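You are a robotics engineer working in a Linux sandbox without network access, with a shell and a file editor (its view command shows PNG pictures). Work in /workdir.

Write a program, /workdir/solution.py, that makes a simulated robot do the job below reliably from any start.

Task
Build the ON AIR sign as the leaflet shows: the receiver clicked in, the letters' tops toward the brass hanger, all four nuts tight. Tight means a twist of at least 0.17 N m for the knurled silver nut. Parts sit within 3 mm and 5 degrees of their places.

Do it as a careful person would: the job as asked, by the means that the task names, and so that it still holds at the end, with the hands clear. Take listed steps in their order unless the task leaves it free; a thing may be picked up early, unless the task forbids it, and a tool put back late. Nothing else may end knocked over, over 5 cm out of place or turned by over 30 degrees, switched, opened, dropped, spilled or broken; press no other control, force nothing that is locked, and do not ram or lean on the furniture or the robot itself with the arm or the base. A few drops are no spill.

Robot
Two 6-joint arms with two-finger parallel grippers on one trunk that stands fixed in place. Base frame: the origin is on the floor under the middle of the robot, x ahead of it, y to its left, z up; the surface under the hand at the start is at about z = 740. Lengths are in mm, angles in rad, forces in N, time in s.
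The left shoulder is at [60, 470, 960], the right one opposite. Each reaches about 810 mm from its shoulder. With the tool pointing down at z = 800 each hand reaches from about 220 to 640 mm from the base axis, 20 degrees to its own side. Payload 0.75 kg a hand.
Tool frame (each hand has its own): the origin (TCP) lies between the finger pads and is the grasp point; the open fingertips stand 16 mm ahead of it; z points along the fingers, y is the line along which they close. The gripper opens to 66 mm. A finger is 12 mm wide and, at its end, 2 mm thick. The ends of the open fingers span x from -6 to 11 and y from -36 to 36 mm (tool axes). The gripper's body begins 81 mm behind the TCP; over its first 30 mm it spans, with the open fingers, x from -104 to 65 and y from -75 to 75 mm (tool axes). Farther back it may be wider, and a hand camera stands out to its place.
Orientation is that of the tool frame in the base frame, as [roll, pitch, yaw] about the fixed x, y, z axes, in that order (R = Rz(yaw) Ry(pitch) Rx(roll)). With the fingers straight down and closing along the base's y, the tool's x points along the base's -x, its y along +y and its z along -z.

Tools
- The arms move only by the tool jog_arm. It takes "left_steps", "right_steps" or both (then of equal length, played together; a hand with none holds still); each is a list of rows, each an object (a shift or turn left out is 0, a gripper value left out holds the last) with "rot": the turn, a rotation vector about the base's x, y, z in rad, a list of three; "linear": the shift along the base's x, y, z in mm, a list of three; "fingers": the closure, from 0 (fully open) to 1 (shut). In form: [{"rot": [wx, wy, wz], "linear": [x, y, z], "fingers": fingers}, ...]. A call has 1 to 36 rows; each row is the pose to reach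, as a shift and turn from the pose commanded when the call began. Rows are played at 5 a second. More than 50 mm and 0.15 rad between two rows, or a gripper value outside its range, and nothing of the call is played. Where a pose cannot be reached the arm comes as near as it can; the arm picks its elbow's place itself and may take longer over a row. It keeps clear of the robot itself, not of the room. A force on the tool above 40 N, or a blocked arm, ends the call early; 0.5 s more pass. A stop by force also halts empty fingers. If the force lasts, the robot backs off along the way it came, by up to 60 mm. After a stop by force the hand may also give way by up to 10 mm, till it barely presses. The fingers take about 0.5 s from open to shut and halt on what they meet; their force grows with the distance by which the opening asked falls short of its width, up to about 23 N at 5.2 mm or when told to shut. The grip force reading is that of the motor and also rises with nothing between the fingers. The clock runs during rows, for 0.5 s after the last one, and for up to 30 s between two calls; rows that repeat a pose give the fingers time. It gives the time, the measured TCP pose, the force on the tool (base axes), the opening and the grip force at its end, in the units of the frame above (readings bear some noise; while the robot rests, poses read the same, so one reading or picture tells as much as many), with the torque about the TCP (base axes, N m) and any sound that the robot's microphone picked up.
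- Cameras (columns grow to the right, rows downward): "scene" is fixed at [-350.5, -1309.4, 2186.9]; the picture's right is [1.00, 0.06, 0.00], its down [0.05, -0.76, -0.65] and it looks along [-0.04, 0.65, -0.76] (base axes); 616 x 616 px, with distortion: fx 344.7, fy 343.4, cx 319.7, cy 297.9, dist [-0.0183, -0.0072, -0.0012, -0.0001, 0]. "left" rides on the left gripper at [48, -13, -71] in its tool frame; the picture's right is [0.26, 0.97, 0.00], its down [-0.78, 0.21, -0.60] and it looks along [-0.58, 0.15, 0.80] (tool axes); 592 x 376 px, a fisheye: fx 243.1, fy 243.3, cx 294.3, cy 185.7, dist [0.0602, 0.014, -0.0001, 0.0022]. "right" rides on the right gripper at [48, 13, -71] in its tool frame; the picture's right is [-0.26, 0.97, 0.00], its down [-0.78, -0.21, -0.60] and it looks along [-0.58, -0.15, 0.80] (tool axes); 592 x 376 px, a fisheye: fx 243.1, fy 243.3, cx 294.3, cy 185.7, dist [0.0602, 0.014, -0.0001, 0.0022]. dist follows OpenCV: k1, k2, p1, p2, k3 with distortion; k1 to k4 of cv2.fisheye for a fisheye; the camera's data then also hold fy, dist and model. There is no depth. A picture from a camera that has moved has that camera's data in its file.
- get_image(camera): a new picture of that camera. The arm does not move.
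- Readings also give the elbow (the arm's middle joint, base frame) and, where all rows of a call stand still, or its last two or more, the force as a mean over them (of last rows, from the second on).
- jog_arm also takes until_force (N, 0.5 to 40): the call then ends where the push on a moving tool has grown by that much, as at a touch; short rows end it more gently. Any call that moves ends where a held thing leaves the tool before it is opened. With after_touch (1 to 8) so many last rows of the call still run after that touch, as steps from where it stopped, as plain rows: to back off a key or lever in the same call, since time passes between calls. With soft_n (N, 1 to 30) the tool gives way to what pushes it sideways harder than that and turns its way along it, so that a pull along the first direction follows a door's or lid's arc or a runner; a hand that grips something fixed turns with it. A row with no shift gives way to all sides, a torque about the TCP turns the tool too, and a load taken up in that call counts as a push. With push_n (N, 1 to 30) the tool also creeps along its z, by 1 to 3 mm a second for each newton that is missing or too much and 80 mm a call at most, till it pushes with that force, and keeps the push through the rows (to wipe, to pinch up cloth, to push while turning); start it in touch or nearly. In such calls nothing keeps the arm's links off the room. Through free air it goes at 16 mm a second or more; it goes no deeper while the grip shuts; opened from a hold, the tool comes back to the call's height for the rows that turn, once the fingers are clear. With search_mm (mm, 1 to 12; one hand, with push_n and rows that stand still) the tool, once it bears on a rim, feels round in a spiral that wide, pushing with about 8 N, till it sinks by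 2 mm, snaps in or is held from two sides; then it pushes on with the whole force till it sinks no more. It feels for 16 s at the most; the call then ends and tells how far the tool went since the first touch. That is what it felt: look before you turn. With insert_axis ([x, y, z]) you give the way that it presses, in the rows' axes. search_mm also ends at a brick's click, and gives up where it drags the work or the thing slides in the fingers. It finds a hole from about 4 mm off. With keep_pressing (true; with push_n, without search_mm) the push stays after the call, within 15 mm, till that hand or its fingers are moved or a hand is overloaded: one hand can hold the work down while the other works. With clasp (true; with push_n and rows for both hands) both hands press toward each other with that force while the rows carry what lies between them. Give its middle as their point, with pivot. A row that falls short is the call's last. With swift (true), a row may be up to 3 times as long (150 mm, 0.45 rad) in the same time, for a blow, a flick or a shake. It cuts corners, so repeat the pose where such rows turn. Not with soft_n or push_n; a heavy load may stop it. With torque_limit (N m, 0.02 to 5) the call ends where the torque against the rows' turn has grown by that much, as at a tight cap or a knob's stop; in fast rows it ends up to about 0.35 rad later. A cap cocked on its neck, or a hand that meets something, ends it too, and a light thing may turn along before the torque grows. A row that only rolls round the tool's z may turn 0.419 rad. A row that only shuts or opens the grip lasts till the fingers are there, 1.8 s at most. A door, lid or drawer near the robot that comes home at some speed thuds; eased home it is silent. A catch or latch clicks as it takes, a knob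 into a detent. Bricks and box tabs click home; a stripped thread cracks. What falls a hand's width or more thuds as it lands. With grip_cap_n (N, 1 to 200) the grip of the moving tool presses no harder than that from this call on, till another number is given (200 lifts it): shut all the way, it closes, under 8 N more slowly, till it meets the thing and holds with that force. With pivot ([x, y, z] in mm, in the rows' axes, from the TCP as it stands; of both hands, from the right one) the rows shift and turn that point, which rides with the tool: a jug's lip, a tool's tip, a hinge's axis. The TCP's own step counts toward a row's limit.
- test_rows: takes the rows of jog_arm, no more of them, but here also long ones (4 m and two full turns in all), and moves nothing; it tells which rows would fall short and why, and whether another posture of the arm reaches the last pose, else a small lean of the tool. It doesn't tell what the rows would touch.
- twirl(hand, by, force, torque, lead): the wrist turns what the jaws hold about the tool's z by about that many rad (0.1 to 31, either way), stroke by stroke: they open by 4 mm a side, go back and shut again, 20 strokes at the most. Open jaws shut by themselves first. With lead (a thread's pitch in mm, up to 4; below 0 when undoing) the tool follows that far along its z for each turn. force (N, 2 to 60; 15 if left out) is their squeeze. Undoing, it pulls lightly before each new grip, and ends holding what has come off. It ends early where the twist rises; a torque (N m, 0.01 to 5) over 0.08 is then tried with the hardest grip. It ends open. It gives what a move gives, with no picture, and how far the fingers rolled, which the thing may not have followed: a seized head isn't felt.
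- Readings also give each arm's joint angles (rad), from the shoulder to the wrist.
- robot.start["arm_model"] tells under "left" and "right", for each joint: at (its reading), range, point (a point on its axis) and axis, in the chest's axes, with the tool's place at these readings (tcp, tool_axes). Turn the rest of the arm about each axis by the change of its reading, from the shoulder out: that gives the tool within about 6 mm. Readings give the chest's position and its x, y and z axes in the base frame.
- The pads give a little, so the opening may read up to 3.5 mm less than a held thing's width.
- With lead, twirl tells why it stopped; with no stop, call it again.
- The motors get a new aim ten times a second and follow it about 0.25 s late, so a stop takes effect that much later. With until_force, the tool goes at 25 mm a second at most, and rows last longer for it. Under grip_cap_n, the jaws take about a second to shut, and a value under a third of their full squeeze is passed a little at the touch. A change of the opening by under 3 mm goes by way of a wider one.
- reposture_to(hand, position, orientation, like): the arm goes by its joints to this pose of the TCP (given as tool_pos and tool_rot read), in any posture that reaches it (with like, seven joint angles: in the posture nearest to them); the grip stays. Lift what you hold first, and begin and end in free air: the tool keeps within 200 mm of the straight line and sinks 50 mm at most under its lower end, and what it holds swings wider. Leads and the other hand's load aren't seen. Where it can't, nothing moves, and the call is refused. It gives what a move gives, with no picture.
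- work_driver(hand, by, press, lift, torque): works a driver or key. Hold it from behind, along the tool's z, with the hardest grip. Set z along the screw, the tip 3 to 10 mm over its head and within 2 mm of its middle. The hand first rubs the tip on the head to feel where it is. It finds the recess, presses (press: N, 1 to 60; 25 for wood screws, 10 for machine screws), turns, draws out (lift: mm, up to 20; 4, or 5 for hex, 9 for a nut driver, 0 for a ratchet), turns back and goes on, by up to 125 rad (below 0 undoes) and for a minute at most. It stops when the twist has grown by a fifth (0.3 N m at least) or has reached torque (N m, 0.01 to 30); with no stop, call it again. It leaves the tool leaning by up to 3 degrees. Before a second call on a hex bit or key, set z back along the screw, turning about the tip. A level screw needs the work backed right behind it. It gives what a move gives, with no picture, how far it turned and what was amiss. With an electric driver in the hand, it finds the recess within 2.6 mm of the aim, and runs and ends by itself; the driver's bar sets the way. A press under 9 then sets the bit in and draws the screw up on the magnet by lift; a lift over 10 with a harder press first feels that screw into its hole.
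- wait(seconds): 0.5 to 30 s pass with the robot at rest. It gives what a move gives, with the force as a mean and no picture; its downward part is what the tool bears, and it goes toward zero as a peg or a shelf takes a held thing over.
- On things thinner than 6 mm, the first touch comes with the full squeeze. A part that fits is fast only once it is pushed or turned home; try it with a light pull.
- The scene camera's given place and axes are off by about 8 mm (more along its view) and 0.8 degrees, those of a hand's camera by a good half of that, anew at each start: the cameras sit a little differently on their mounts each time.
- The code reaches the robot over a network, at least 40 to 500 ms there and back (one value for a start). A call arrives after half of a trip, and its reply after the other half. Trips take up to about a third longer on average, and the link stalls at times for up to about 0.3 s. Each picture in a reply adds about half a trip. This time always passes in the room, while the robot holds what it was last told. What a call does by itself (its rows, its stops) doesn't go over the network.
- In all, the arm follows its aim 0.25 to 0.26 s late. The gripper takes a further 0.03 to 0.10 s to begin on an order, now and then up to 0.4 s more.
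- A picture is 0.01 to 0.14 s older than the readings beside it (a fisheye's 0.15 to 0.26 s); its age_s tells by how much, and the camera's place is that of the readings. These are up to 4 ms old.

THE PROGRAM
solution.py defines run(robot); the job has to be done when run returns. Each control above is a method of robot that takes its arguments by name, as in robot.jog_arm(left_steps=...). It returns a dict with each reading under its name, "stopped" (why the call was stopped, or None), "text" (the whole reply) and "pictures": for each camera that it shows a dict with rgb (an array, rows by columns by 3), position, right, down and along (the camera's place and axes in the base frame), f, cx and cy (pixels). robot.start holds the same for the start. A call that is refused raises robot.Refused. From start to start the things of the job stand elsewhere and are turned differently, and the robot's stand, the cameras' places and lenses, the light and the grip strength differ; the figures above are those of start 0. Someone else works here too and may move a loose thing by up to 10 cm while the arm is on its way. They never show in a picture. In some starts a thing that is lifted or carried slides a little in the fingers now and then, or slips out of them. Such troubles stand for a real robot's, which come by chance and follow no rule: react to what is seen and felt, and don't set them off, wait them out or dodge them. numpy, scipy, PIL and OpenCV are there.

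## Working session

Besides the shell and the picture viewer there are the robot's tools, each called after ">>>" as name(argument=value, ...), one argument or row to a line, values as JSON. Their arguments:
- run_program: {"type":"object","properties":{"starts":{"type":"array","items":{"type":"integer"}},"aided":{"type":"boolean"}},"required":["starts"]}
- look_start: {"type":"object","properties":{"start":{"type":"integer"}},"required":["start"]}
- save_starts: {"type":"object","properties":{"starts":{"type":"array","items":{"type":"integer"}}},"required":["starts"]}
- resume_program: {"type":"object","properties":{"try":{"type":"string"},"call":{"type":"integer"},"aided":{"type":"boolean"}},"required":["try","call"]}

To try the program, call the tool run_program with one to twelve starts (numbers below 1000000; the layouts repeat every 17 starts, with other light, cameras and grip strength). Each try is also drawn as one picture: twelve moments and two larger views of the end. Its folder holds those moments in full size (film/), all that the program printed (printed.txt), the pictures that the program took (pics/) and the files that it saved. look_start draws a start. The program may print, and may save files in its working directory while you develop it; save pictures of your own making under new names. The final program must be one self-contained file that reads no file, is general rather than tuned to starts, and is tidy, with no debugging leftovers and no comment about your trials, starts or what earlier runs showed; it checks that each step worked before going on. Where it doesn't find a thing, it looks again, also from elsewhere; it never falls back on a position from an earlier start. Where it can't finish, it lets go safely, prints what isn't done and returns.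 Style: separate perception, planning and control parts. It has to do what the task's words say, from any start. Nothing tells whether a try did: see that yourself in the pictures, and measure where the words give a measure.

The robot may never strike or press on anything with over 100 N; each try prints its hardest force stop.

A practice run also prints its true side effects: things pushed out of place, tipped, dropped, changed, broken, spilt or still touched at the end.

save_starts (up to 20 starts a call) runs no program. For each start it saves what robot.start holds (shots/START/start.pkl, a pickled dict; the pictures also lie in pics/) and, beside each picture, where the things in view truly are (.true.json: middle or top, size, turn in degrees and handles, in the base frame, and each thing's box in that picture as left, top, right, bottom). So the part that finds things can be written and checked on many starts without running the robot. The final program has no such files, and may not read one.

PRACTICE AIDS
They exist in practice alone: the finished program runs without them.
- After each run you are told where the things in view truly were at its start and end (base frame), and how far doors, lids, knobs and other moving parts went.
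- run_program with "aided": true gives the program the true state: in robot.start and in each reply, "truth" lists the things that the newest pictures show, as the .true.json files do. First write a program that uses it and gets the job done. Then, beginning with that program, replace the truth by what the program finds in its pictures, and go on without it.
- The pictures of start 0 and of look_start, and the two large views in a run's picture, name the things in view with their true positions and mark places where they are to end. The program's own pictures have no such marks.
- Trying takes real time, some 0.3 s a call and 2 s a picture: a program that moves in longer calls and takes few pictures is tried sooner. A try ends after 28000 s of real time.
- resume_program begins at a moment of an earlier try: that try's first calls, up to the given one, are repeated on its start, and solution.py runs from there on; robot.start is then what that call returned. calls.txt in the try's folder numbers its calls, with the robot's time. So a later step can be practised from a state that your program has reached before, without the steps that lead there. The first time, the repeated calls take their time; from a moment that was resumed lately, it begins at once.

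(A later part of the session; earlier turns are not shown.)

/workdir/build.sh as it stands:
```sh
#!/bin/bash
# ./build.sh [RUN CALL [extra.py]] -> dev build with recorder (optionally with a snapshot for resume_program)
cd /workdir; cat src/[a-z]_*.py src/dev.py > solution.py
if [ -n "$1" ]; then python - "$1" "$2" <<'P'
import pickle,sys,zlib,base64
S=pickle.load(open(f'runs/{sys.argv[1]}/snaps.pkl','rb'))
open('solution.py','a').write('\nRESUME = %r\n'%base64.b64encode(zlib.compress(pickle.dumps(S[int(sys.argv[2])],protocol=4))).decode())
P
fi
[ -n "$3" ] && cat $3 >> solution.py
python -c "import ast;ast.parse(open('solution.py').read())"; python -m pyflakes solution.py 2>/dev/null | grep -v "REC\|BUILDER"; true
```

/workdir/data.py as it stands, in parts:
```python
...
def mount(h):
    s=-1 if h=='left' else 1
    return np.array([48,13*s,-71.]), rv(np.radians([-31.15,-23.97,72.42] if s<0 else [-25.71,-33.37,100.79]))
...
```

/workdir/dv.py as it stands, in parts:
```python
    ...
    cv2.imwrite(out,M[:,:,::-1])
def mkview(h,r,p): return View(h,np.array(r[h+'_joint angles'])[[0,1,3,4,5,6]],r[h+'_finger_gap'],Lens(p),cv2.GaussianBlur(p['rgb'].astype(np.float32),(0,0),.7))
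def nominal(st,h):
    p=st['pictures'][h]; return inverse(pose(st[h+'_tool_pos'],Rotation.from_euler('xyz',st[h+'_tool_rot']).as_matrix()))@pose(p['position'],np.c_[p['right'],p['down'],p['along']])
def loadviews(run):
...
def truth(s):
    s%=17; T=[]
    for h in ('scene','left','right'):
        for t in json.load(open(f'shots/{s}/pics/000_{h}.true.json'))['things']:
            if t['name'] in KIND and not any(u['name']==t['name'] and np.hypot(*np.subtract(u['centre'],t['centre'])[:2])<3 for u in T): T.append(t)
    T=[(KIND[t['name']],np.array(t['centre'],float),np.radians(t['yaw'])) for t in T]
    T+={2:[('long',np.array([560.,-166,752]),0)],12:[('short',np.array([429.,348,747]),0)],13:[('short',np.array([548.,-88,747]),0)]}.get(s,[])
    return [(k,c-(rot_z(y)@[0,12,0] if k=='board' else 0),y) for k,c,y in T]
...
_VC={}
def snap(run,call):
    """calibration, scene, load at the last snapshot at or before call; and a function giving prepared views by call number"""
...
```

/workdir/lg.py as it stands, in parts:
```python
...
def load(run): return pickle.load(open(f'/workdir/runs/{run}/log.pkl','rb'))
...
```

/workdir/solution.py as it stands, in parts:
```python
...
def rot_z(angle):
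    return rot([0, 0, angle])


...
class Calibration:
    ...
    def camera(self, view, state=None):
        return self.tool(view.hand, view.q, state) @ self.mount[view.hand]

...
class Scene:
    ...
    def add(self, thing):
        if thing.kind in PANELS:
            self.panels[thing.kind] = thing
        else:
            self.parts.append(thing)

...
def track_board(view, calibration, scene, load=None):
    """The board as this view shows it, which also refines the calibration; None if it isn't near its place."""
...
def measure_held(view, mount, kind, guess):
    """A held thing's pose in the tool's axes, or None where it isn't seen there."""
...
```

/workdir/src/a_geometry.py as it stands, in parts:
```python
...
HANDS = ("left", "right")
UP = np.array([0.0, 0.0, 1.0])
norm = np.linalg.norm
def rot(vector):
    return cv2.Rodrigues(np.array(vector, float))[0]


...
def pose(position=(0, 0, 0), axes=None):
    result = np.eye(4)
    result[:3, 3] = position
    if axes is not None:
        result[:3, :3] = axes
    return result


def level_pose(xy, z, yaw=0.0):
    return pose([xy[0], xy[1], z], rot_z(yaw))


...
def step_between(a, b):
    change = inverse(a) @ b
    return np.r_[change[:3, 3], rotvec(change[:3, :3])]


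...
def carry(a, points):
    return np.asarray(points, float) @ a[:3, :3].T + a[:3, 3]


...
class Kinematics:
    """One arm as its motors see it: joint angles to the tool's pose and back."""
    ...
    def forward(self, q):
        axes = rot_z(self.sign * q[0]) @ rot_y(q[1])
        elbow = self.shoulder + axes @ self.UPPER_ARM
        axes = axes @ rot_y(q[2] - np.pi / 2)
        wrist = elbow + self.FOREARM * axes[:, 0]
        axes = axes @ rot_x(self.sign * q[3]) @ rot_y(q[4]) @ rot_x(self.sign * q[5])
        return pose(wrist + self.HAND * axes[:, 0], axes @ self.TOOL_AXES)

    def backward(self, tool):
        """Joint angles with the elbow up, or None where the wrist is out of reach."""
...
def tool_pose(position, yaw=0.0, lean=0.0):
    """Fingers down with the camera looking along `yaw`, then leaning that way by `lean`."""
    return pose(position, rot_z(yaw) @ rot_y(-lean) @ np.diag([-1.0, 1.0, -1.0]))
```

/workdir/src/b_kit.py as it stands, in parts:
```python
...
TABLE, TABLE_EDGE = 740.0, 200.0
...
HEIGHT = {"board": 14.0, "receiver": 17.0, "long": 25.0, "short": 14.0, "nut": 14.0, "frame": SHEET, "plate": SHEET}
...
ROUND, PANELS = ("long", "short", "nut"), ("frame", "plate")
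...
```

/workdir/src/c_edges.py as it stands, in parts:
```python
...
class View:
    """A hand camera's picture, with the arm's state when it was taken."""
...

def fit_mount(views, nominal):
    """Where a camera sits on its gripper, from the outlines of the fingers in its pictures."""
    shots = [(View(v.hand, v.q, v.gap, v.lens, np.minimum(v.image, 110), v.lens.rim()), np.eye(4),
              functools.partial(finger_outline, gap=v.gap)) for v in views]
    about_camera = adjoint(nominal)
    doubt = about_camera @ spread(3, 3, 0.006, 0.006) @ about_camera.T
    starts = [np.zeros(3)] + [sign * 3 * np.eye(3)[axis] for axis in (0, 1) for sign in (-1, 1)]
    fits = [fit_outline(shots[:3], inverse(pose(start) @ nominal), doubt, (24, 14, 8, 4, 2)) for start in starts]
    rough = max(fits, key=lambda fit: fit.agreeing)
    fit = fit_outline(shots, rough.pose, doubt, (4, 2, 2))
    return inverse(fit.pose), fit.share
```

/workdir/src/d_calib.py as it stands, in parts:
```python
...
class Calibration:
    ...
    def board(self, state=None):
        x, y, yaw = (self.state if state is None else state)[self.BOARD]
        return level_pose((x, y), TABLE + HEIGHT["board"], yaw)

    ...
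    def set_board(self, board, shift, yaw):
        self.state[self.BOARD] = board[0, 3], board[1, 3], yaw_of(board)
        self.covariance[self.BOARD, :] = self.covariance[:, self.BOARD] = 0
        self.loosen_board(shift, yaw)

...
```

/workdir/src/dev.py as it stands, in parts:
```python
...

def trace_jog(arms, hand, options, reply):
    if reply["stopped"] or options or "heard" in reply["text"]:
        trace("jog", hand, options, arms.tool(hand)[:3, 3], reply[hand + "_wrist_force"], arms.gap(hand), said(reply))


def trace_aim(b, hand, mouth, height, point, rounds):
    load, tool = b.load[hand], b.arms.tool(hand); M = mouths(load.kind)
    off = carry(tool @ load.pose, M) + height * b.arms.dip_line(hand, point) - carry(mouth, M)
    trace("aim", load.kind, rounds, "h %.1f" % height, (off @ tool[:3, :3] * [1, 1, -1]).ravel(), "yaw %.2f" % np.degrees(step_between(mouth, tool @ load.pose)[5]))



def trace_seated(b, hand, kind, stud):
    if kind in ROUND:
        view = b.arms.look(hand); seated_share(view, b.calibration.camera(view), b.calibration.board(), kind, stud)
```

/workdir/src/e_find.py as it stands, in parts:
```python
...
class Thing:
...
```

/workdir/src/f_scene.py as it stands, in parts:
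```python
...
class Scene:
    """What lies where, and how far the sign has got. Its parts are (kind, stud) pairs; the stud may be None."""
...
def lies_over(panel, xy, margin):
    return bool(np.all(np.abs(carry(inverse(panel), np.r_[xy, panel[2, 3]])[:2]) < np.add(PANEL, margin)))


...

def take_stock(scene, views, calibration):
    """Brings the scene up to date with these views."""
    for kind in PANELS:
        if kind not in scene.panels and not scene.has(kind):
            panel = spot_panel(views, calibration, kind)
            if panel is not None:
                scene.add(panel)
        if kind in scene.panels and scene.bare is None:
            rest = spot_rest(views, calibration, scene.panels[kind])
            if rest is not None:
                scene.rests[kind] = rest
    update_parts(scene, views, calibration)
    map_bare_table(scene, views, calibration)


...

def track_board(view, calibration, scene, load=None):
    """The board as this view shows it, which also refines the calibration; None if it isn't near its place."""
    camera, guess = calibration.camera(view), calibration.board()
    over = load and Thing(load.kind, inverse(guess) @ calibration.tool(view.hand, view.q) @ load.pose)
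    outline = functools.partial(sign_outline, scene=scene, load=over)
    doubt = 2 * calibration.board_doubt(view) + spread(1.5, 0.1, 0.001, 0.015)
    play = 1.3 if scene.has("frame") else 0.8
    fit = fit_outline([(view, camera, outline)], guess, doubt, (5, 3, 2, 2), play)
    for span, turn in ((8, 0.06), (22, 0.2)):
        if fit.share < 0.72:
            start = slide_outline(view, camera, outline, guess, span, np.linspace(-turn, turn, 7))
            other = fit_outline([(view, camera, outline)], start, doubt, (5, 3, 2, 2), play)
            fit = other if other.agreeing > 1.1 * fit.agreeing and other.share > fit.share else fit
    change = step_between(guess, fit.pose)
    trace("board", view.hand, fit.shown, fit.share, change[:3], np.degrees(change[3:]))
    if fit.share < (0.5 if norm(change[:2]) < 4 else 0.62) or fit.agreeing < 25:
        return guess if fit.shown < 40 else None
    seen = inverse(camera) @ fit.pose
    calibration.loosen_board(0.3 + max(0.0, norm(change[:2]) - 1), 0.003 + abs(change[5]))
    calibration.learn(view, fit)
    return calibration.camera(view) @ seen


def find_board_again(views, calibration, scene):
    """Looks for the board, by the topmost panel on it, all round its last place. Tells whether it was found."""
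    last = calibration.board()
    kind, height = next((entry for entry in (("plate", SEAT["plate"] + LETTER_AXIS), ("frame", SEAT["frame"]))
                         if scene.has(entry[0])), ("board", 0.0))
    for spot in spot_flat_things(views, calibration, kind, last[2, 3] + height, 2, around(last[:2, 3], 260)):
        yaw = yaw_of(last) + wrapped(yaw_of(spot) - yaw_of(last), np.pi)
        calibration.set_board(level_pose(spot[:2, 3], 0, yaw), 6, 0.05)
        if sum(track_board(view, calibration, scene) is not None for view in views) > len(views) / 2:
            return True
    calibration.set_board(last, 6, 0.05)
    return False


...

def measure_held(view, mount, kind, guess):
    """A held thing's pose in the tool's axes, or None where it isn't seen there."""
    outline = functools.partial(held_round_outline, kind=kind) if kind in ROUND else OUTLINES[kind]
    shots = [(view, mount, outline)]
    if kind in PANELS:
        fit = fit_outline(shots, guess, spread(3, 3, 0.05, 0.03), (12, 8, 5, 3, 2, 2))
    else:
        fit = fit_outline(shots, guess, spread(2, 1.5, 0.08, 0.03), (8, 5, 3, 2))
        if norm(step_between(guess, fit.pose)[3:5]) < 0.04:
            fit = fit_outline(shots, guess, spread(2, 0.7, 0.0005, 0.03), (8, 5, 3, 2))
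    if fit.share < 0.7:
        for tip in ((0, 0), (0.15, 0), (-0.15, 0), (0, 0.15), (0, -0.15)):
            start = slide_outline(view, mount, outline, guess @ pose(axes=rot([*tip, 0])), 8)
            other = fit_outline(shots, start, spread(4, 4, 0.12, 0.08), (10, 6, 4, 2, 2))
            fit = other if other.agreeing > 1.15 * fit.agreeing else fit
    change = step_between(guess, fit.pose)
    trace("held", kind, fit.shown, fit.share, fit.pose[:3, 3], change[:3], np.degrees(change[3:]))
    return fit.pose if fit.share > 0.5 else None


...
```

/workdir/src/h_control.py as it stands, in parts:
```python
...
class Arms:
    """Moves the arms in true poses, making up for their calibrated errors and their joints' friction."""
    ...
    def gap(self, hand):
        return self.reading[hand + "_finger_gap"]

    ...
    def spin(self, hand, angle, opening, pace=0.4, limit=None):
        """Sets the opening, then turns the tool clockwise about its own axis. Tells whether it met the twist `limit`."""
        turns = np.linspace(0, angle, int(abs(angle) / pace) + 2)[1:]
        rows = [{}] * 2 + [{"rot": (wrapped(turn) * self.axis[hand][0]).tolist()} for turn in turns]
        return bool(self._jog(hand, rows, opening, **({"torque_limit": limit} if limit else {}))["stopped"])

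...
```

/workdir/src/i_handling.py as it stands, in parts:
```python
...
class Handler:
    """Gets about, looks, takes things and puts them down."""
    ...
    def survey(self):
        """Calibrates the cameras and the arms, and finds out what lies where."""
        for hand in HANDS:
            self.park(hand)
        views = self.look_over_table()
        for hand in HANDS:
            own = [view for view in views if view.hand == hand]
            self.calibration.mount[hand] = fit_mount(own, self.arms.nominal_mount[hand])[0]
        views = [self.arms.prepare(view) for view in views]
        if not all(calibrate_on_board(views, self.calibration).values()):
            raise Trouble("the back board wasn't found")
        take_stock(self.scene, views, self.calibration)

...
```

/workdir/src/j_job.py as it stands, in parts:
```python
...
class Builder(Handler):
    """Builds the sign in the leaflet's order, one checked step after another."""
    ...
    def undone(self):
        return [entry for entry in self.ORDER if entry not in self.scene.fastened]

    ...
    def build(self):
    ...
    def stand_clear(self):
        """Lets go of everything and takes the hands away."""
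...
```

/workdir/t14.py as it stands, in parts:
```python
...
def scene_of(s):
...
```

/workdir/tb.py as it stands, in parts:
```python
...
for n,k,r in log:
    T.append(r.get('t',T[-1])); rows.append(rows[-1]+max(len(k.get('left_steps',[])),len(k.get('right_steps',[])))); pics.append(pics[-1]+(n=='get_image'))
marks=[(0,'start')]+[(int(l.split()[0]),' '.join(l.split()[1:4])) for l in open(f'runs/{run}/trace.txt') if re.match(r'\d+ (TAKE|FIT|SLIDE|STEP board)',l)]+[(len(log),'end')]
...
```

```bash
cd /workdir && cat > toy.py <<'P'
# kinematic toy world: exercises the job's logic without pictures
from t14 import *
import dv,random,sys
G=vars(dv); LOG=[]
def tr(*a):
    if a[0] in SHOW: print(*a)
SHOW=set(sys.argv[3].split(',')) if len(sys.argv)>3 else {'SETBACK'}
for n in ('trace_jog','trace_aim','trace_seated'): G[n]=lambda *a:None
G['trace']=tr
class Robot:
    class Refused(Exception): pass
    def __init__(s,p):
        s.K={h:Kinematics(h) for h in HANDS}; s.p=p; s.t=0
        s.cmd={'left':tool_pose([350,33,1010]),'right':tool_pose([395,-294,1050])}; s.gap={h:66. for h in HANDS}; s.turn=0
        pic=dict(position=[0,0,0],right=[1,0,0],down=[0,1,0],along=[0,0,1]); s.start=dict(s.reply(),pictures={h:pic for h in HANDS})
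    def reply(s,stopped=None,heard=None):
        r={'stopped':stopped,'t':s.t,'heard':heard,'text':''}
        for h in HANDS:
            K=s.K[h]; q=K.backward(s.cmd[h]); assert q is not None
            reach=norm((carry(K.forward(q),-K.HAND*UP)-K.shoulder)[:2])/500
            T=K.forward(q-np.array([0.0,0.005-0.0256*reach,-0.013,-0.001,0.004,0.005]))
            r.update({h+'_tool_pos':T[:3,3],h+'_tool_rot':Rotation.from_matrix(T[:3,:3]).as_euler('xyz'),h+'_finger_gap':s.gap[h],h+'_moment':[0,0,.1],h+'_wrist_force':[0,0,0],h+'_joint angles':np.insert(q,2,0)})
        return r
    def jog_arm(s,**k):
        h='left' if 'left_steps' in k else 'right'; rows=k[h+'_steps']; C=s.cmd[h]; prev=C
        assert 1<=len(rows)<=36
        for r in rows:
            T=pose(C[:3,3]+r.get('linear',[0,0,0]),rot(r.get('rot',[0,0,0]))@C[:3,:3]); d=step_between(prev,T); prev=T
            if norm(d[:3])>50 or norm(d[3:])>(.419 if norm(d[3:5])<.02 and norm(d[:3])<.1 else .15): print('REFUSED',d); raise s.Refused('long')
        s.cmd[h]=T; s.t+=len(rows)*.2+.8; stopped=None
        f=rows[-1].get('fingers')
        if f is not None: s.gap[h]=66*(1-f) if f<1 else s.width
        if 'torque_limit' in k:
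            s.turn+=1
            if k['torque_limit']==.3 or (k['torque_limit']==.2 and random.random()<.2): stopped='torque'
        if not stopped and random.random()<s.p:
            stopped='left the tool' if B.load[h] and random.random()<.5 else 'force'
            if stopped!='force': 
                s.gap[h]=0; ld=B.load[h]; WORLD.append(Thing(ld.kind,ld.source))
        return s.reply(stopped,'snap' if k.get('push_n',0)>10 and random.random()<.4 else None)
def stock(scene,views,cal):
    if scene.bare is None: vars(scene).update({k:v for k,v in vars(S).items() if k in ('parts','panels','rests','bare')})
    if 'plate' not in scene.panels or norm(scene.panels['plate'].xy-P0)>30: WORLD.extend(HIDDEN); HIDDEN.clear()
    while WORLD: scene.add(WORLD.pop())
G['take_stock']=stock; G['fit_mount']=lambda v,n:(n,1); G['measure_held']=lambda *a:None
def cob(v,cal): cal.set_board(C.board(),1,.01); return {'l':1}
G['calibrate_on_board']=cob
G['track_board']=lambda v,cal,sc,ld=None: None if random.random()<R.p*3 else cal.board()
G['find_board_again']=lambda *a:True
Arms.look=lambda s,h:View(h,s.q[h],s.gap(h),None,None); Arms.prepare=lambda s,v:v
Handler.refit=lambda s,h,t,sp: random.random()>R.p*3
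_d=Scene.doubt
def doubt(s,t): _d(s,t); WORLD.append(t)
Scene.doubt=doubt
_c=Handler.close_on
def close_on(s,g,k): R.width=g.width-1; _c(s,g,k)
Handler.close_on=close_on
_r=Builder.return_to
def ret(s,k,st): R.width=24 if k=='nut' else 0; _r(s,k,st)
Builder.return_to=ret
for s in eval(sys.argv[1]):
    random.seed(s); C,S,P=scene_of(s); WORLD=[]; P0=S.panels['plate'].xy
    HIDDEN=[Thing(k,level_pose(c,TABLE+HEIGHT[k],y)) for k,c,y in truth(s) if k in ROUND and lies_over(S.panels['plate'].pose,c[:2],-2)]
    R=Robot(float(sys.argv[2])); B=Builder(R); t0=time.time()
    G['print']=lambda *a:None
    B.build(); B.stand_clear(); print(s,'undone',B.undone(),'t %.0f'%R.t,'cpu %.0f'%(time.time()-t0),flush=True)
P
(timeout 550 python toy.py "range(0,9)" 0 > tmp/toy1.txt 2>&1 & timeout 550 python toy.py "range(9,17)" 0 > tmp/toy2.txt 2>&1; wait); cat tmp/toy1.txt tmp/toy2.txt
```

```text
SETBACK the knurled nut would not go into its place t 694.799999999999
SETBACK the knurled nut would not go into its place t 782.3999999999987
SETBACK the knurled nut would not go into its place t 869.9999999999984
SETBACK the knurled nut would not go into its place t 957.7999999999981
SETBACK the knurled nut would not go into its place t 1045.3999999999976
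SETBACK the knurled nut would not go into its place t 1133.1999999999969
SETBACK the knurled nut would not go into its place t 1220.799999999996
SETBACK the knurled nut would not go into its place t 1308.3999999999953
SETBACK the knurled nut would not go into its place t 1395.9999999999945
SETBACK the knurled nut would not go into its place t 1483.7999999999938
SETBACK the knurled nut would not go into its place t 1571.399999999993
SETBACK the knurled nut would not go into its place t 1659.1999999999923
SETBACK the knurled nut would not go into its place t 1746.7999999999915
SETBACK the knurled nut would not go into its place t 1834.5999999999908
SETBACK the knurled nut would not go into its place t 1922.19999999999
SETBACK the knurled nut would not go into its place t 2009.9999999999893
SETBACK the knurled nut would not go into its place t 2097.59999999999
SETBACK the knurled nut would not go into its place t 2185.199999999991
SETBACK the knurled nut would not go into its place t 2272.9999999999923
SETBACK the knurled nut would not go into its place t 2360.5999999999935
0 undone [('nut', 0), ('nut', 1), ('nut', 2), ('nut', 3)] t 2381 cpu 18
SETBACK the receiver did not click t 212.2000000000001
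SETBACK the receiver did not click t 236.00000000000014
SETBACK the knurled nut would not go into its place t 712.9999999999987
SETBACK the knurled nut would not go into its place t 793.1999999999985
SETBACK the knurled nut would not go into its place t 873.3999999999982
SETBACK the knurled nut would not go into its place t 953.7999999999979
SETBACK the knurled nut would not go into its place t 1034.1999999999975
SETBACK the knurled nut would not go into its place t 1114.5999999999967
SETBACK the knurled nut would not go into its place t 1194.999999999996
SETBACK the knurled nut would not go into its place t 1275.399999999995
SETBACK the knurled nut would not go into its place t 1355.9999999999943
SETBACK the knurled nut would not go into its place t 1436.5999999999935
SETBACK the knurled nut would not go into its place t 1516.999999999993
SETBACK the knurled nut would not go into its place t 1597.3999999999924
SETBACK the knurled nut would not go into its place t 1677.5999999999917
SETBACK the knurled nut would not go into its place t 1758.1999999999912
SETBACK the knurled nut would not go into its place t 1838.7999999999906
SETBACK the knurled nut would not go into its place t 1919.19999999999
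SETBACK the knurled nut would not go into its place t 1999.5999999999894
SETBACK the knurled nut would not go into its place t 2079.9999999999895
1 undone [('nut', 0), ('nut', 1), ('nut', 2), ('nut', 3)] t 2102 cpu 13
SETBACK the knurled nut would not go into its place t 663.799999999999
SETBACK the knurled nut would not go into its place t 742.9999999999986
SETBACK the knurled nut would not go into its place t 822.1999999999982
SETBACK the knurled nut would not go into its place t 901.3999999999978
SETBACK the knurled nut would not go into its place t 980.3999999999974
SETBACK the knurled nut would not go into its place t 1059.5999999999965
SETBACK the knurled nut would not go into its place t 1138.7999999999956
SETBACK the knurled nut would not go into its place t 1217.9999999999948
SETBACK the knurled nut would not go into its place t 1297.399999999994
SETBACK the knurled nut would not go into its place t 1376.7999999999931
SETBACK the knurled nut would not go into its place t 1455.9999999999923
SETBACK the knurled nut would not go into its place t 1535.3999999999912
SETBACK the knurled nut would not go into its place t 1614.7999999999902
SETBACK the knurled nut would not go into its place t 1694.1999999999891
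SETBACK the knurled nut would not go into its place t 1773.599999999988
SETBACK the knurled nut would not go into its place t 1853.199999999987
SETBACK the knurled nut would not go into its place t 1932.599999999986
SETBACK the knurled nut would not go into its place t 2011.999999999985
SETBACK the knurled nut would not go into its place t 2091.5999999999854
SETBACK the knurled nut would not go into its place t 2171.399999999987
2 undone [('nut', 0), ('nut', 1), ('nut', 2), ('nut', 3)] t 2192 cpu 18
SETBACK the knurled nut would not go into its place t 651.1999999999996
SETBACK the knurled nut would not go into its place t 729.9999999999993
SETBACK the knurled nut would not go into its place t 808.599999999999
SETBACK the knurled nut would not go into its place t 887.1999999999987
SETBACK the knurled nut would not go into its place t 965.9999999999984
SETBACK the knurled nut would not go into its place t 1044.999999999998
SETBACK the knurled nut would not go into its place t 1123.799999999997
SETBACK the knurled nut would not go into its place t 1202.799999999996
SETBACK the knurled nut would not go into its place t 1281.7999999999952
SETBACK the knurled nut would not go into its place t 1360.5999999999942
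SETBACK the knurled nut would not go into its place t 1439.7999999999934
SETBACK the knurled nut would not go into its place t 1518.7999999999925
SETBACK the knurled nut would not go into its place t 1597.9999999999916
SETBACK the knurled nut would not go into its place t 1677.3999999999908
SETBACK the knurled nut would not go into its place t 1756.79999999999
SETBACK the knurled nut would not go into its place t 1835.999999999989
SETBACK the knurled nut would not go into its place t 1915.1999999999882
SETBACK the knurled nut would not go into its place t 1994.5999999999874
SETBACK the knurled nut would not go into its place t 2073.7999999999874
SETBACK the knurled nut would not go into its place t 2153.199999999989
3 undone [('nut', 0), ('nut', 1), ('nut', 2), ('nut', 3)] t 2174 cpu 17
SETBACK the receiver did not click t 243.0000000000001
SETBACK the knurled nut would not go into its place t 726.1999999999987
SETBACK the knurled nut would not go into its place t 808.1999999999983
SETBACK the knurled nut would not go into its place t 890.199999999998
SETBACK the knurled nut would not go into its place t 971.9999999999976
SETBACK the knurled nut would not go into its place t 1053.9999999999968
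SETBACK the knurled nut would not go into its place t 1135.7999999999963
SETBACK the knurled nut would not go into its place t 1217.5999999999958
SETBACK the knurled nut would not go into its place t 1299.5999999999954
SETBACK the knurled nut would not go into its place t 1381.599999999995
SETBACK the knurled nut would not go into its place t 1463.3999999999944
SETBACK the knurled nut would not go into its place t 1545.399999999994
SETBACK the knurled nut would not go into its place t 1627.1999999999935
SETBACK the knurled nut would not go into its place t 1708.999999999993
SETBACK the knurled nut would not go into its place t 1790.7999999999925
SETBACK the knurled nut would not go into its place t 1872.799999999992
SETBACK the knurled nut would not go into its place t 1954.7999999999915
SETBACK the knurled nut would not go into its place t 2036.599999999991
SETBACK the knurled nut would not go into its place t 2118.3999999999924
SETBACK the knurled nut would not go into its place t 2200.3999999999937
4 undone [('nut', 0), ('nut', 1), ('nut', 2), ('nut', 3)] t 2220 cpu 19
SETBACK the knurled nut would not go into its place t 683.199999999999
SETBACK the knurled nut would not go into its place t 770.7999999999987
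SETBACK the knurled nut would not go into its place t 858.5999999999984
SETBACK the knurled nut would not go into its place t 946.1999999999981
SETBACK the knurled nut would not go into its place t 1033.9999999999977
SETBACK the knurled nut would not go into its place t 1121.3999999999971
SETBACK the knurled nut would not go into its place t 1208.9999999999966
SETBACK the knurled nut would not go into its place t 1296.599999999996
SETBACK the knurled nut would not go into its place t 1384.1999999999955
SETBACK the knurled nut would not go into its place t 1471.799999999995
SETBACK the knurled nut would not go into its place t 1559.3999999999944
SETBACK the knurled nut would not go into its place t 1646.9999999999939
SETBACK the knurled nut would not go into its place t 1730.1999999999932
SETBACK the knurled nut would not go into its place t 1813.3999999999926
SETBACK the knurled nut would not go into its place t 1896.399999999992
SETBACK the knurled nut would not go into its place t 1979.3999999999912
SETBACK the knurled nut would not go into its place t 2062.399999999991
SETBACK the knurled nut would not go into its place t 2145.3999999999924
SETBACK the knurled nut would not go into its place t 2228.3999999999937
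SETBACK the knurled nut would not go into its place t 2311.399999999995
5 undone [('nut', 0), ('nut', 1), ('nut', 2), ('nut', 3)] t 2332 cpu 21
SETBACK the knurled nut would not go into its place t 718.3999999999987
SETBACK the knurled nut would not go into its place t 799.9999999999984
SETBACK the knurled nut would not go into its place t 881.399999999998
SETBACK the knurled nut would not go into its place t 962.7999999999977
SETBACK the knurled nut would not go into its place t 1044.5999999999972
SETBACK the knurled nut would not go into its place t 1126.3999999999967
SETBACK the knurled nut would not go into its place t 1211.199999999996
SETBACK the knurled nut would not go into its place t 1294.7999999999952
SETBACK the knurled nut would not go into its place t 1378.3999999999944
SETBACK the knurled nut would not go into its place t 1461.7999999999936
SETBACK the knurled nut would not go into its place t 1545.1999999999928
SETBACK the knurled nut would not go into its place t 1628.599999999992
SETBACK the knurled nut would not go into its place t 1712.1999999999912
SETBACK the knurled nut would not go into its place t 1795.7999999999904
SETBACK the knurled nut would not go into its place t 1879.3999999999896
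SETBACK the knurled nut would not go into its place t 1962.9999999999889
SETBACK the knurled nut would not go into its place t 2046.399999999988
SETBACK the knurled nut would not go into its place t 2129.999999999988
SETBACK the knurled nut would not go into its place t 2213.5999999999885
SETBACK the knurled nut would not go into its place t 2296.999999999989
6 undone [('nut', 0), ('nut', 1), ('nut', 2), ('nut', 3)] t 2318 cpu 21
SETBACK the receiver did not click t 209.6000000000001
SETBACK the receiver did not click t 234.20000000000016
SETBACK the knurled nut would not go into its place t 733.1999999999986
SETBACK the knurled nut would not go into its place t 812.3999999999984
SETBACK the knurled nut would not go into its place t 891.3999999999982
SETBACK the knurled nut would not go into its place t 970.599999999998
SETBACK the knurled nut would not go into its place t 1049.5999999999974
SETBACK the knurled nut would not go into its place t 1128.5999999999967
SETBACK the knurled nut would not go into its place t 1207.599999999996
SETBACK the knurled nut would not go into its place t 1286.7999999999954
SETBACK the knurled nut would not go into its place t 1365.7999999999947
SETBACK the knurled nut would not go into its place t 1444.999999999994
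SETBACK the knurled nut would not go into its place t 1523.9999999999934
SETBACK the knurled nut would not go into its place t 1602.9999999999927
SETBACK the knurled nut would not go into its place t 1681.999999999992
SETBACK the knurled nut would not go into its place t 1761.1999999999914
SETBACK the knurled nut would not go into its place t 1840.1999999999907
SETBACK the knurled nut would not go into its place t 1919.5999999999901
SETBACK the knurled nut would not go into its place t 1998.9999999999895
SETBACK the knurled nut would not go into its place t 2078.59999999999
7 undone [('nut', 0), ('nut', 1), ('nut', 2), ('nut', 3)] t 2099 cpu 17
SETBACK the knurled nut would not go into its place t 823.3999999999984
SETBACK the knurled nut would not go into its place t 908.5999999999981
SETBACK the knurled nut would not go into its place t 993.7999999999978
SETBACK the knurled nut would not go into its place t 1078.999999999997
SETBACK the knurled nut would not go into its place t 1164.599999999996
SETBACK the knurled nut would not go into its place t 1249.999999999995
SETBACK the knurled nut would not go into its place t 1335.399999999994
SETBACK the knurled nut would not go into its place t 1420.799999999993
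SETBACK the knurled nut would not go into its place t 1506.1999999999919
SETBACK the knurled nut would not go into its place t 1591.5999999999908
SETBACK the knurled nut would not go into its place t 1676.9999999999898
SETBACK the knurled nut would not go into its place t 1762.5999999999888
SETBACK the knurled nut would not go into its place t 1848.1999999999878
SETBACK the knurled nut would not go into its place t 1933.9999999999868
SETBACK the knurled nut would not go into its place t 2019.7999999999859
SETBACK the knurled nut would not go into its place t 2105.5999999999863
SETBACK the knurled nut would not go into its place t 2191.1999999999875
SETBACK the knurled nut would not go into its place t 2276.9999999999886
SETBACK the knurled nut would not go into its place t 2362.7999999999897
SETBACK the knurled nut would not go into its place t 2448.599999999991
8 undone [('nut', 0), ('nut', 1), ('nut', 2), ('nut', 3)] t 2472 cpu 21
SETBACK the knurled nut would not go into its place t 791.9999999999986
SETBACK the knurled nut would not go into its place t 875.1999999999983
SETBACK the knurled nut would not go into its place t 958.399999999998
SETBACK the knurled nut would not go into its place t 1041.3999999999974
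SETBACK the knurled nut would not go into its place t 1124.3999999999967
SETBACK the knurled nut would not go into its place t 1207.399999999996
SETBACK the knurled nut would not go into its place t 1290.5999999999954
SETBACK the knurled nut would not go into its place t 1373.7999999999947
SETBACK the knurled nut would not go into its place t 1456.999999999994
SETBACK the knurled nut would not go into its place t 1539.9999999999934
SETBACK the knurled nut would not go into its place t 1623.1999999999928
SETBACK the knurled nut would not go into its place t 1706.3999999999921
SETBACK the knurled nut would not go into its place t 1789.3999999999915
SETBACK the knurled nut would not go into its place t 1872.5999999999908
SETBACK the knurled nut would not go into its place t 1955.7999999999902
SETBACK the knurled nut would not go into its place t 2038.9999999999895
SETBACK the knurled nut would not go into its place t 2122.1999999999907
SETBACK the knurled nut would not go into its place t 2205.199999999992
SETBACK the knurled nut would not go into its place t 2288.3999999999933
SETBACK the knurled nut would not go into its place t 2371.3999999999946
9 undone [('nut', 0), ('nut', 1), ('nut', 2), ('nut', 3)] t 2395 cpu 17
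SETBACK no short black spacer was found t 683.5999999999996
SETBACK no short black spacer was found t 798.5999999999993
SETBACK no short black spacer was found t 909.999999999999
SETBACK no short black spacer was found t 1023.9999999999986
SETBACK no short black spacer was found t 1135.3999999999987
SETBACK no short black spacer was found t 1249.599999999998
SETBACK no short black spacer was found t 1360.7999999999981
SETBACK no short black spacer was found t 1474.9999999999975
SETBACK no short black spacer was found t 1586.1999999999975
SETBACK no short black spacer was found t 1700.1999999999969
SETBACK no short black spacer was found t 1811.399999999997
SETBACK no short black spacer was found t 1925.3999999999962
SETBACK no short black spacer was found t 2036.7999999999963
SETBACK no short black spacer was found t 2150.7999999999975
SETBACK no short black spacer was found t 2261.999999999999
SETBACK no short black spacer was found t 2376.2000000000003
SETBACK no short black spacer was found t 2487.6000000000017
SETBACK no short black spacer was found t 2601.800000000003
SETBACK no short black spacer was found t 2713.0000000000045
SETBACK no short black spacer was found t 2827.2000000000057
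10 undone [('short', 1), ('plate', None), ('nut', 0), ('nut', 1), ('nut', 2), ('nut', 3)] t 2833 cpu 57
SETBACK no long silver spacer was found t 437.2000000000002
SETBACK no long silver spacer was found t 511.40000000000026
SETBACK no long silver spacer was found t 585.8000000000001
SETBACK no long silver spacer was found t 660.0
SETBACK no long silver spacer was found t 734.1999999999999
SETBACK no long silver spacer was found t 808.3999999999997
SETBACK no long silver spacer was found t 882.7999999999996
SETBACK no long silver spacer was found t 956.9999999999995
SETBACK no long silver spacer was found t 1031.1999999999994
SETBACK no long silver spacer was found t 1105.3999999999992
SETBACK no long silver spacer was found t 1179.799999999999
SETBACK no long silver spacer was found t 1253.9999999999986
SETBACK no long silver spacer was found t 1328.1999999999985
SETBACK no long silver spacer was found t 1402.3999999999983
SETBACK no long silver spacer was found t 1476.7999999999981
SETBACK no long silver spacer was found t 1550.9999999999977
SETBACK no long silver spacer was found t 1625.1999999999975
SETBACK no long silver spacer was found t 1699.3999999999974
SETBACK no long silver spacer was found t 1773.7999999999972
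SETBACK no long silver spacer was found t 1847.9999999999968
11 undone [('long', 1), ('frame', None), ('short', 0), ('short', 1), ('short', 2), ('short', 3), ('plate', None), ('nut', 0), ('nut', 1), ('nut', 2), ('nut', 3)] t 1854 cpu 24
SETBACK the knurled nut would not go into its place t 708.3999999999991
SETBACK the knurled nut would not go into its place t 801.7999999999987
SETBACK the knurled nut would not go into its place t 895.3999999999984
SETBACK the knurled nut would not go into its place t 988.799999999998
SETBACK the knurled nut would not go into its place t 1082.3999999999971
SETBACK the knurled nut would not go into its place t 1175.9999999999966
SETBACK the knurled nut would not go into its place t 1269.399999999996
SETBACK the knurled nut would not go into its place t 1362.7999999999954
SETBACK the knurled nut would not go into its place t 1455.9999999999948
SETBACK the knurled nut would not go into its place t 1549.3999999999942
SETBACK the knurled nut would not go into its place t 1642.7999999999936
SETBACK the knurled nut would not go into its place t 1735.999999999993
SETBACK the knurled nut would not go into its place t 1829.1999999999923
SETBACK the knurled nut would not go into its place t 1922.3999999999917
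SETBACK the knurled nut would not go into its place t 2015.599999999991
SETBACK the knurled nut would not go into its place t 2108.7999999999915
SETBACK the knurled nut would not go into its place t 2201.7999999999925
SETBACK the knurled nut would not go into its place t 2294.7999999999934
SETBACK the knurled nut would not go into its place t 2387.999999999994
SETBACK the knurled nut would not go into its place t 2480.999999999995
12 undone [('nut', 0), ('nut', 1), ('nut', 2), ('nut', 3)] t 2504 cpu 21
SETBACK the receiver did not click t 187.40000000000006
SETBACK the receiver did not click t 222.40000000000015
SETBACK the knurled nut would not go into its place t 758.9999999999987
SETBACK the knurled nut would not go into its place t 838.3999999999985
SETBACK the knurled nut would not go into its place t 918.1999999999983
SETBACK the knurled nut would not go into its place t 997.9999999999982
SETBACK the knurled nut would not go into its place t 1077.5999999999976
SETBACK the knurled nut would not go into its place t 1157.199999999997
SETBACK the knurled nut would not go into its place t 1236.7999999999965
SETBACK the knurled nut would not go into its place t 1316.599999999996
SETBACK the knurled nut would not go into its place t 1396.5999999999954
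SETBACK the knurled nut would not go into its place t 1476.5999999999947
SETBACK the knurled nut would not go into its place t 1556.3999999999942
SETBACK the knurled nut would not go into its place t 1636.1999999999937
SETBACK the knurled nut would not go into its place t 1715.9999999999932
SETBACK the knurled nut would not go into its place t 1795.7999999999927
SETBACK the knurled nut would not go into its place t 1875.7999999999922
SETBACK the knurled nut would not go into its place t 1955.5999999999917
SETBACK the knurled nut would not go into its place t 2035.3999999999912
SETBACK the knurled nut would not go into its place t 2115.199999999992
13 undone [('nut', 0), ('nut', 1), ('nut', 2), ('nut', 3)] t 2137 cpu 18
SETBACK the knurled nut would not go into its place t 644.5999999999996
SETBACK the knurled nut would not go into its place t 732.9999999999992
SETBACK the knurled nut would not go into its place t 821.5999999999989
SETBACK the knurled nut would not go into its place t 910.1999999999986
SETBACK the knurled nut would not go into its place t 998.7999999999982
SETBACK the knurled nut would not go into its place t 1087.3999999999974
SETBACK the knurled nut would not go into its place t 1175.9999999999966
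SETBACK the knurled nut would not go into its place t 1264.3999999999958
SETBACK the knurled nut would not go into its place t 1352.799999999995
SETBACK the knurled nut would not go into its place t 1441.1999999999941
SETBACK the knurled nut would not go into its place t 1529.7999999999934
SETBACK the knurled nut would not go into its place t 1618.1999999999925
SETBACK the knurled nut would not go into its place t 1706.5999999999917
SETBACK the knurled nut would not go into its place t 1794.999999999991
SETBACK the knurled nut would not go into its place t 1883.5999999999901
SETBACK the knurled nut would not go into its place t 1972.1999999999894
SETBACK the knurled nut would not go into its place t 2060.5999999999885
SETBACK the knurled nut would not go into its place t 2148.99999999999
SETBACK the knurled nut would not go into its place t 2237.5999999999913
SETBACK the knurled nut would not go into its place t 2325.9999999999927
14 undone [('nut', 0), ('nut', 1), ('nut', 2), ('nut', 3)] t 2347 cpu 20
SETBACK the receiver did not click t 211.2000000000001
SETBACK the knurled nut would not go into its place t 690.599999999999
SETBACK the knurled nut would not go into its place t 773.5999999999987
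SETBACK the knurled nut would not go into its place t 856.5999999999983
SETBACK the knurled nut would not go into its place t 939.599999999998
SETBACK the knurled nut would not go into its place t 1022.3999999999977
SETBACK the knurled nut would not go into its place t 1104.999999999997
SETBACK the knurled nut would not go into its place t 1187.5999999999963
SETBACK the knurled nut would not go into its place t 1270.3999999999955
SETBACK the knurled nut would not go into its place t 1353.1999999999948
SETBACK the knurled nut would not go into its place t 1435.799999999994
SETBACK the knurled nut would not go into its place t 1518.3999999999933
SETBACK the knurled nut would not go into its place t 1601.1999999999925
SETBACK the knurled nut would not go into its place t 1683.9999999999918
SETBACK the knurled nut would not go into its place t 1766.799999999991
SETBACK the knurled nut would not go into its place t 1849.5999999999904
SETBACK the knurled nut would not go into its place t 1932.3999999999896
SETBACK the knurled nut would not go into its place t 2014.9999999999889
SETBACK the knurled nut would not go into its place t 2097.99999999999
SETBACK the knurled nut would not go into its place t 2180.7999999999915
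15 undone [('nut', 0), ('nut', 1), ('nut', 2), ('nut', 3)] t 2204 cpu 14
SETBACK the knurled nut would not go into its place t 805.7999999999984
SETBACK the knurled nut would not go into its place t 887.9999999999981
SETBACK the knurled nut would not go into its place t 970.1999999999978
SETBACK the knurled nut would not go into its place t 1052.3999999999971
SETBACK the knurled nut would not go into its place t 1134.5999999999965
SETBACK the knurled nut would not go into its place t 1216.7999999999959
SETBACK the knurled nut would not go into its place t 1298.9999999999952
SETBACK the knurled nut would not go into its place t 1381.1999999999946
SETBACK the knurled nut would not go into its place t 1463.599999999994
SETBACK the knurled nut would not go into its place t 1545.9999999999934
SETBACK the knurled nut would not go into its place t 1628.3999999999928
SETBACK the knurled nut would not go into its place t 1710.5999999999922
SETBACK the knurled nut would not go into its place t 1792.9999999999916
SETBACK the knurled nut would not go into its place t 1875.399999999991
SETBACK the knurled nut would not go into its place t 1957.5999999999904
SETBACK the knurled nut would not go into its place t 2039.9999999999898
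SETBACK the knurled nut would not go into its place t 2122.3999999999905
SETBACK the knurled nut would not go into its place t 2204.799999999992
SETBACK the knurled nut would not go into its place t 2287.1999999999935
SETBACK the knurled nut would not go into its place t 2369.599999999995
16 undone [('nut', 0), ('nut', 1), ('nut', 2), ('nut', 3)] t 2391 cpu 19
```

```bash
cd /workdir && python - <<'P'
s=open('toy.py').read()
s=s.replace("for s in eval(sys.argv[1]):","""_dp=Builder.depths
def dp(s,h,seat):
    r=_dp(s,h,seat); return (np.array([1.]),.5) if s.load[h].kind=='nut' else r
Builder.depths=dp
import collections; SB=collections.Counter()
def tr(*a):
    if a[0]=='SETBACK': SB[str(a[1])[:44]]+=1
    elif a[0] in SHOW: print(*a)
G['trace']=tr
for s in eval(sys.argv[1]):""")
s=s.replace("    R=Robot(","    for k in ROUND:\n        if sum(t.kind==k for t in S.parts+HIDDEN)<4: WORLD.append(Thing(k,level_pose((560,-20),TABLE+HEIGHT[k])))\n    R=Robot(")
s=s.replace("B.undone(),'t","len(B.undone()),dict(SB),SB.clear() or '','t")
open('toy.py','w').write(s)
P
(timeout 550 python toy.py "range(0,17)" 0 > tmp/toy1.txt 2>&1 & timeout 550 python toy.py "range(0,17)" 0.012 > tmp/toy2.txt 2>&1; wait); cut -c1-150 tmp/toy1.txt | tail -20; cut -c1-330 tmp/toy2.txt | tail -22
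```

```text
0 undone 0 {}  t 1008 cpu 10
1 undone 0 {'the receiver did not click': 2}  t 964 cpu 8
2 undone 0 {}  t 968 cpu 9
3 undone 0 {}  t 888 cpu 7
4 undone 0 {'the receiver did not click': 1}  t 1010 cpu 8
5 undone 0 {}  t 896 cpu 8
6 undone 0 {}  t 1019 cpu 9
7 undone 0 {'the receiver did not click': 2}  t 965 cpu 9
8 undone 0 {}  t 1110 cpu 10
9 undone 0 {}  t 1096 cpu 9
10 undone 0 {}  t 1130 cpu 11
11 undone 0 {'the nut would not get tight': 1}  t 1193 cpu 9
12 undone 0 {}  t 1004 cpu 8
13 undone 0 {'the receiver did not click': 2}  t 1077 cpu 9
14 undone 0 {}  t 962 cpu 8
15 undone 0 {'the receiver did not click': 1}  t 1056 cpu 8
16 undone 0 {}  t 1062 cpu 11
0 undone 6 {"the short black spacer didn't stay where it ": 1, 'the left arm stopped: force': 5, 'the right arm stopped: left the tool': 1, 'the right arm stopped: force': 3, "the lettered plate didn't stay where it was ": 1, 'no short black spacer was found': 9}  t 1639 cpu 24
1 undone 0 {'the right arm stopped: force': 4, 'the back board was no longer in its place': 1, 'the knurled nut was no longer in its place': 1, 'the left arm stopped: force': 1, 'the left arm stopped: left the tool': 1}  t 1147 cpu 10
2 undone 0 {'the back board was no longer in its place': 2, 'the receiver did not click': 2, 'the left arm stopped: force': 1, 'the right arm stopped: left the tool': 1, 'the right arm stopped: force': 2}  t 1089 cpu 10
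3 undone 0 {'the short black spacer was no longer in its ': 1, 'the right arm stopped: left the tool': 2, 'the right arm stopped: force': 2, 'the gold frame was no longer in its place': 2, 'the left arm stopped: force': 1}  t 1171 cpu 12
4 undone 0 {'the receiver did not click': 1, 'the right arm stopped: force': 3, 'the left arm stopped: left the tool': 1, 'the knurled nut was no longer in its place': 2}  t 1104 cpu 10
5 undone 0 {'the left arm stopped: force': 2, 'the right arm stopped: force': 2, 'the left arm stopped: left the tool': 2, 'the back board was no longer in its place': 1}  t 1112 cpu 16
6 undone 0 {'the left arm stopped: force': 1, 'the receiver was no longer in its place': 1, 'the right arm stopped: force': 3, 'the back board was no longer in its place': 3}  t 1110 cpu 11
7 undone 6 {'the receiver did not click': 1, 'the left arm stopped: force': 6, "the short black spacer didn't stay where it ": 1, 'no short black spacer was found': 9, 'the right arm stopped: left the tool': 1, 'the right arm stopped: force': 2}  t 2074 cpu 48
8 undone 0 {'the right arm stopped: force': 3, 'the left arm stopped: force': 3, 'the receiver did not click': 2}  t 1360 cpu 15
9 undone 6 {'the left arm stopped: force': 4, "the short black spacer didn't stay where it ": 1, 'the receiver did not click': 1, 'the long silver spacer was no longer in its ': 1, 'the right arm stopped: force': 4, 'no short black spacer was found': 9}  t 1812 cpu 34
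10 undone 0 {'the right arm stopped: force': 3, 'the left arm stopped: force': 3, 'the back board was no longer in its place': 1, 'the receiver did not click': 1, 'the long silver spacer was no longer in its ': 1}  t 1412 cpu 18
11 undone 0 {'the left arm stopped: force': 2, 'the back board was no longer in its place': 3, 'the gold frame was no longer in its place': 1, 'the nut would not get tight': 1}  t 1357 cpu 13
12 undone 0 {'the left arm stopped: force': 4, 'the long silver spacer was no longer in its ': 1, 'the right arm stopped: force': 1}  t 1101 cpu 10
13 undone 0 {'the receiver did not click': 2, 'the left arm stopped: force': 2, 'the right arm stopped: force': 4, 'the back board was no longer in its place': 1, 'the nut did not take on its stud': 1}  t 1423 cpu 11
14 undone 0 {'the left arm stopped: left the tool': 1, 'the left arm stopped: force': 2, 'the back board was no longer in its place': 1}  t 1034 cpu 8
15 undone 0 {'the right arm stopped: force': 2, 'the right arm stopped: left the tool': 1, 'the knurled nut was no longer in its place': 2, 'the left arm stopped: left the tool': 1}  t 1151 cpu 8
16 undone 0 {'the left arm stopped: force': 3, 'the receiver did not click': 3, 'the back board was no longer in its place': 1, 'the right arm stopped: force': 3}  t 1275 cpu 13
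```

```bash
cd /workdir && cat > t24.py <<'P'
from dv import *
run='008_start2'
C,sc,load,view=snap(run,60)
import dv
ids=sorted(dv._VC[run])[:20]; V=[view(i) for i in ids]
S=Scene(); t0=time.time(); take_stock(S,V,C); print(time.time()-t0,len(S.parts),{k:p.xy for k,p in S.panels.items()},{k:r[:2,3] for k,r in S.rests.items()},S.bare.mean())
b=C.board(); C.set_board(pose([70,-60,0])@b@pose(axes=rot_z(.25)),1,.01)
near=sorted(V,key=lambda v:norm(C.camera(v)[:2,3]-b[:2,3]))[:3]
print(track_board(near[0],C,S),find_board_again(near,C,S),step_between(b,C.board()))
C.set_board(pose([70,-60,0])@b@pose(axes=rot_z(.25)),1,.01); print(find_board_again(V,C,S),step_between(b,C.board()))
C,sc,load,view=snap(run,483); print(measure_held(view(485),C.mount['right'],'nut',load['right'].pose))
P
python t24.py; ./build.sh; tail -3 solution.py
```

```text
8.848800420761108 13 {'frame': array([498.36, 191.63]), 'plate': array([ 555.76, -420.14])} {'frame': array([494.36, 191.63]), 'plate': array([ 487.76, -348.14])} 0.6796728515625
None True [ 0.07 -0.48  0.    0.    0.    0.  ]
True [-0.44 -0.23  0.    0.    0.   -0.  ]
[[-0.26 -0.96 -0.    1.53]
 [-0.96  0.26  0.   -0.13]
 [-0.    0.   -1.    5.98]
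 [ 0.    0.    0.    1.  ]]
def trace_seated(b, hand, kind, stud):
    if kind in ROUND:
        view = b.arms.look(hand); seated_share(view, b.calibration.camera(view), b.calibration.board(), kind, stud)
```

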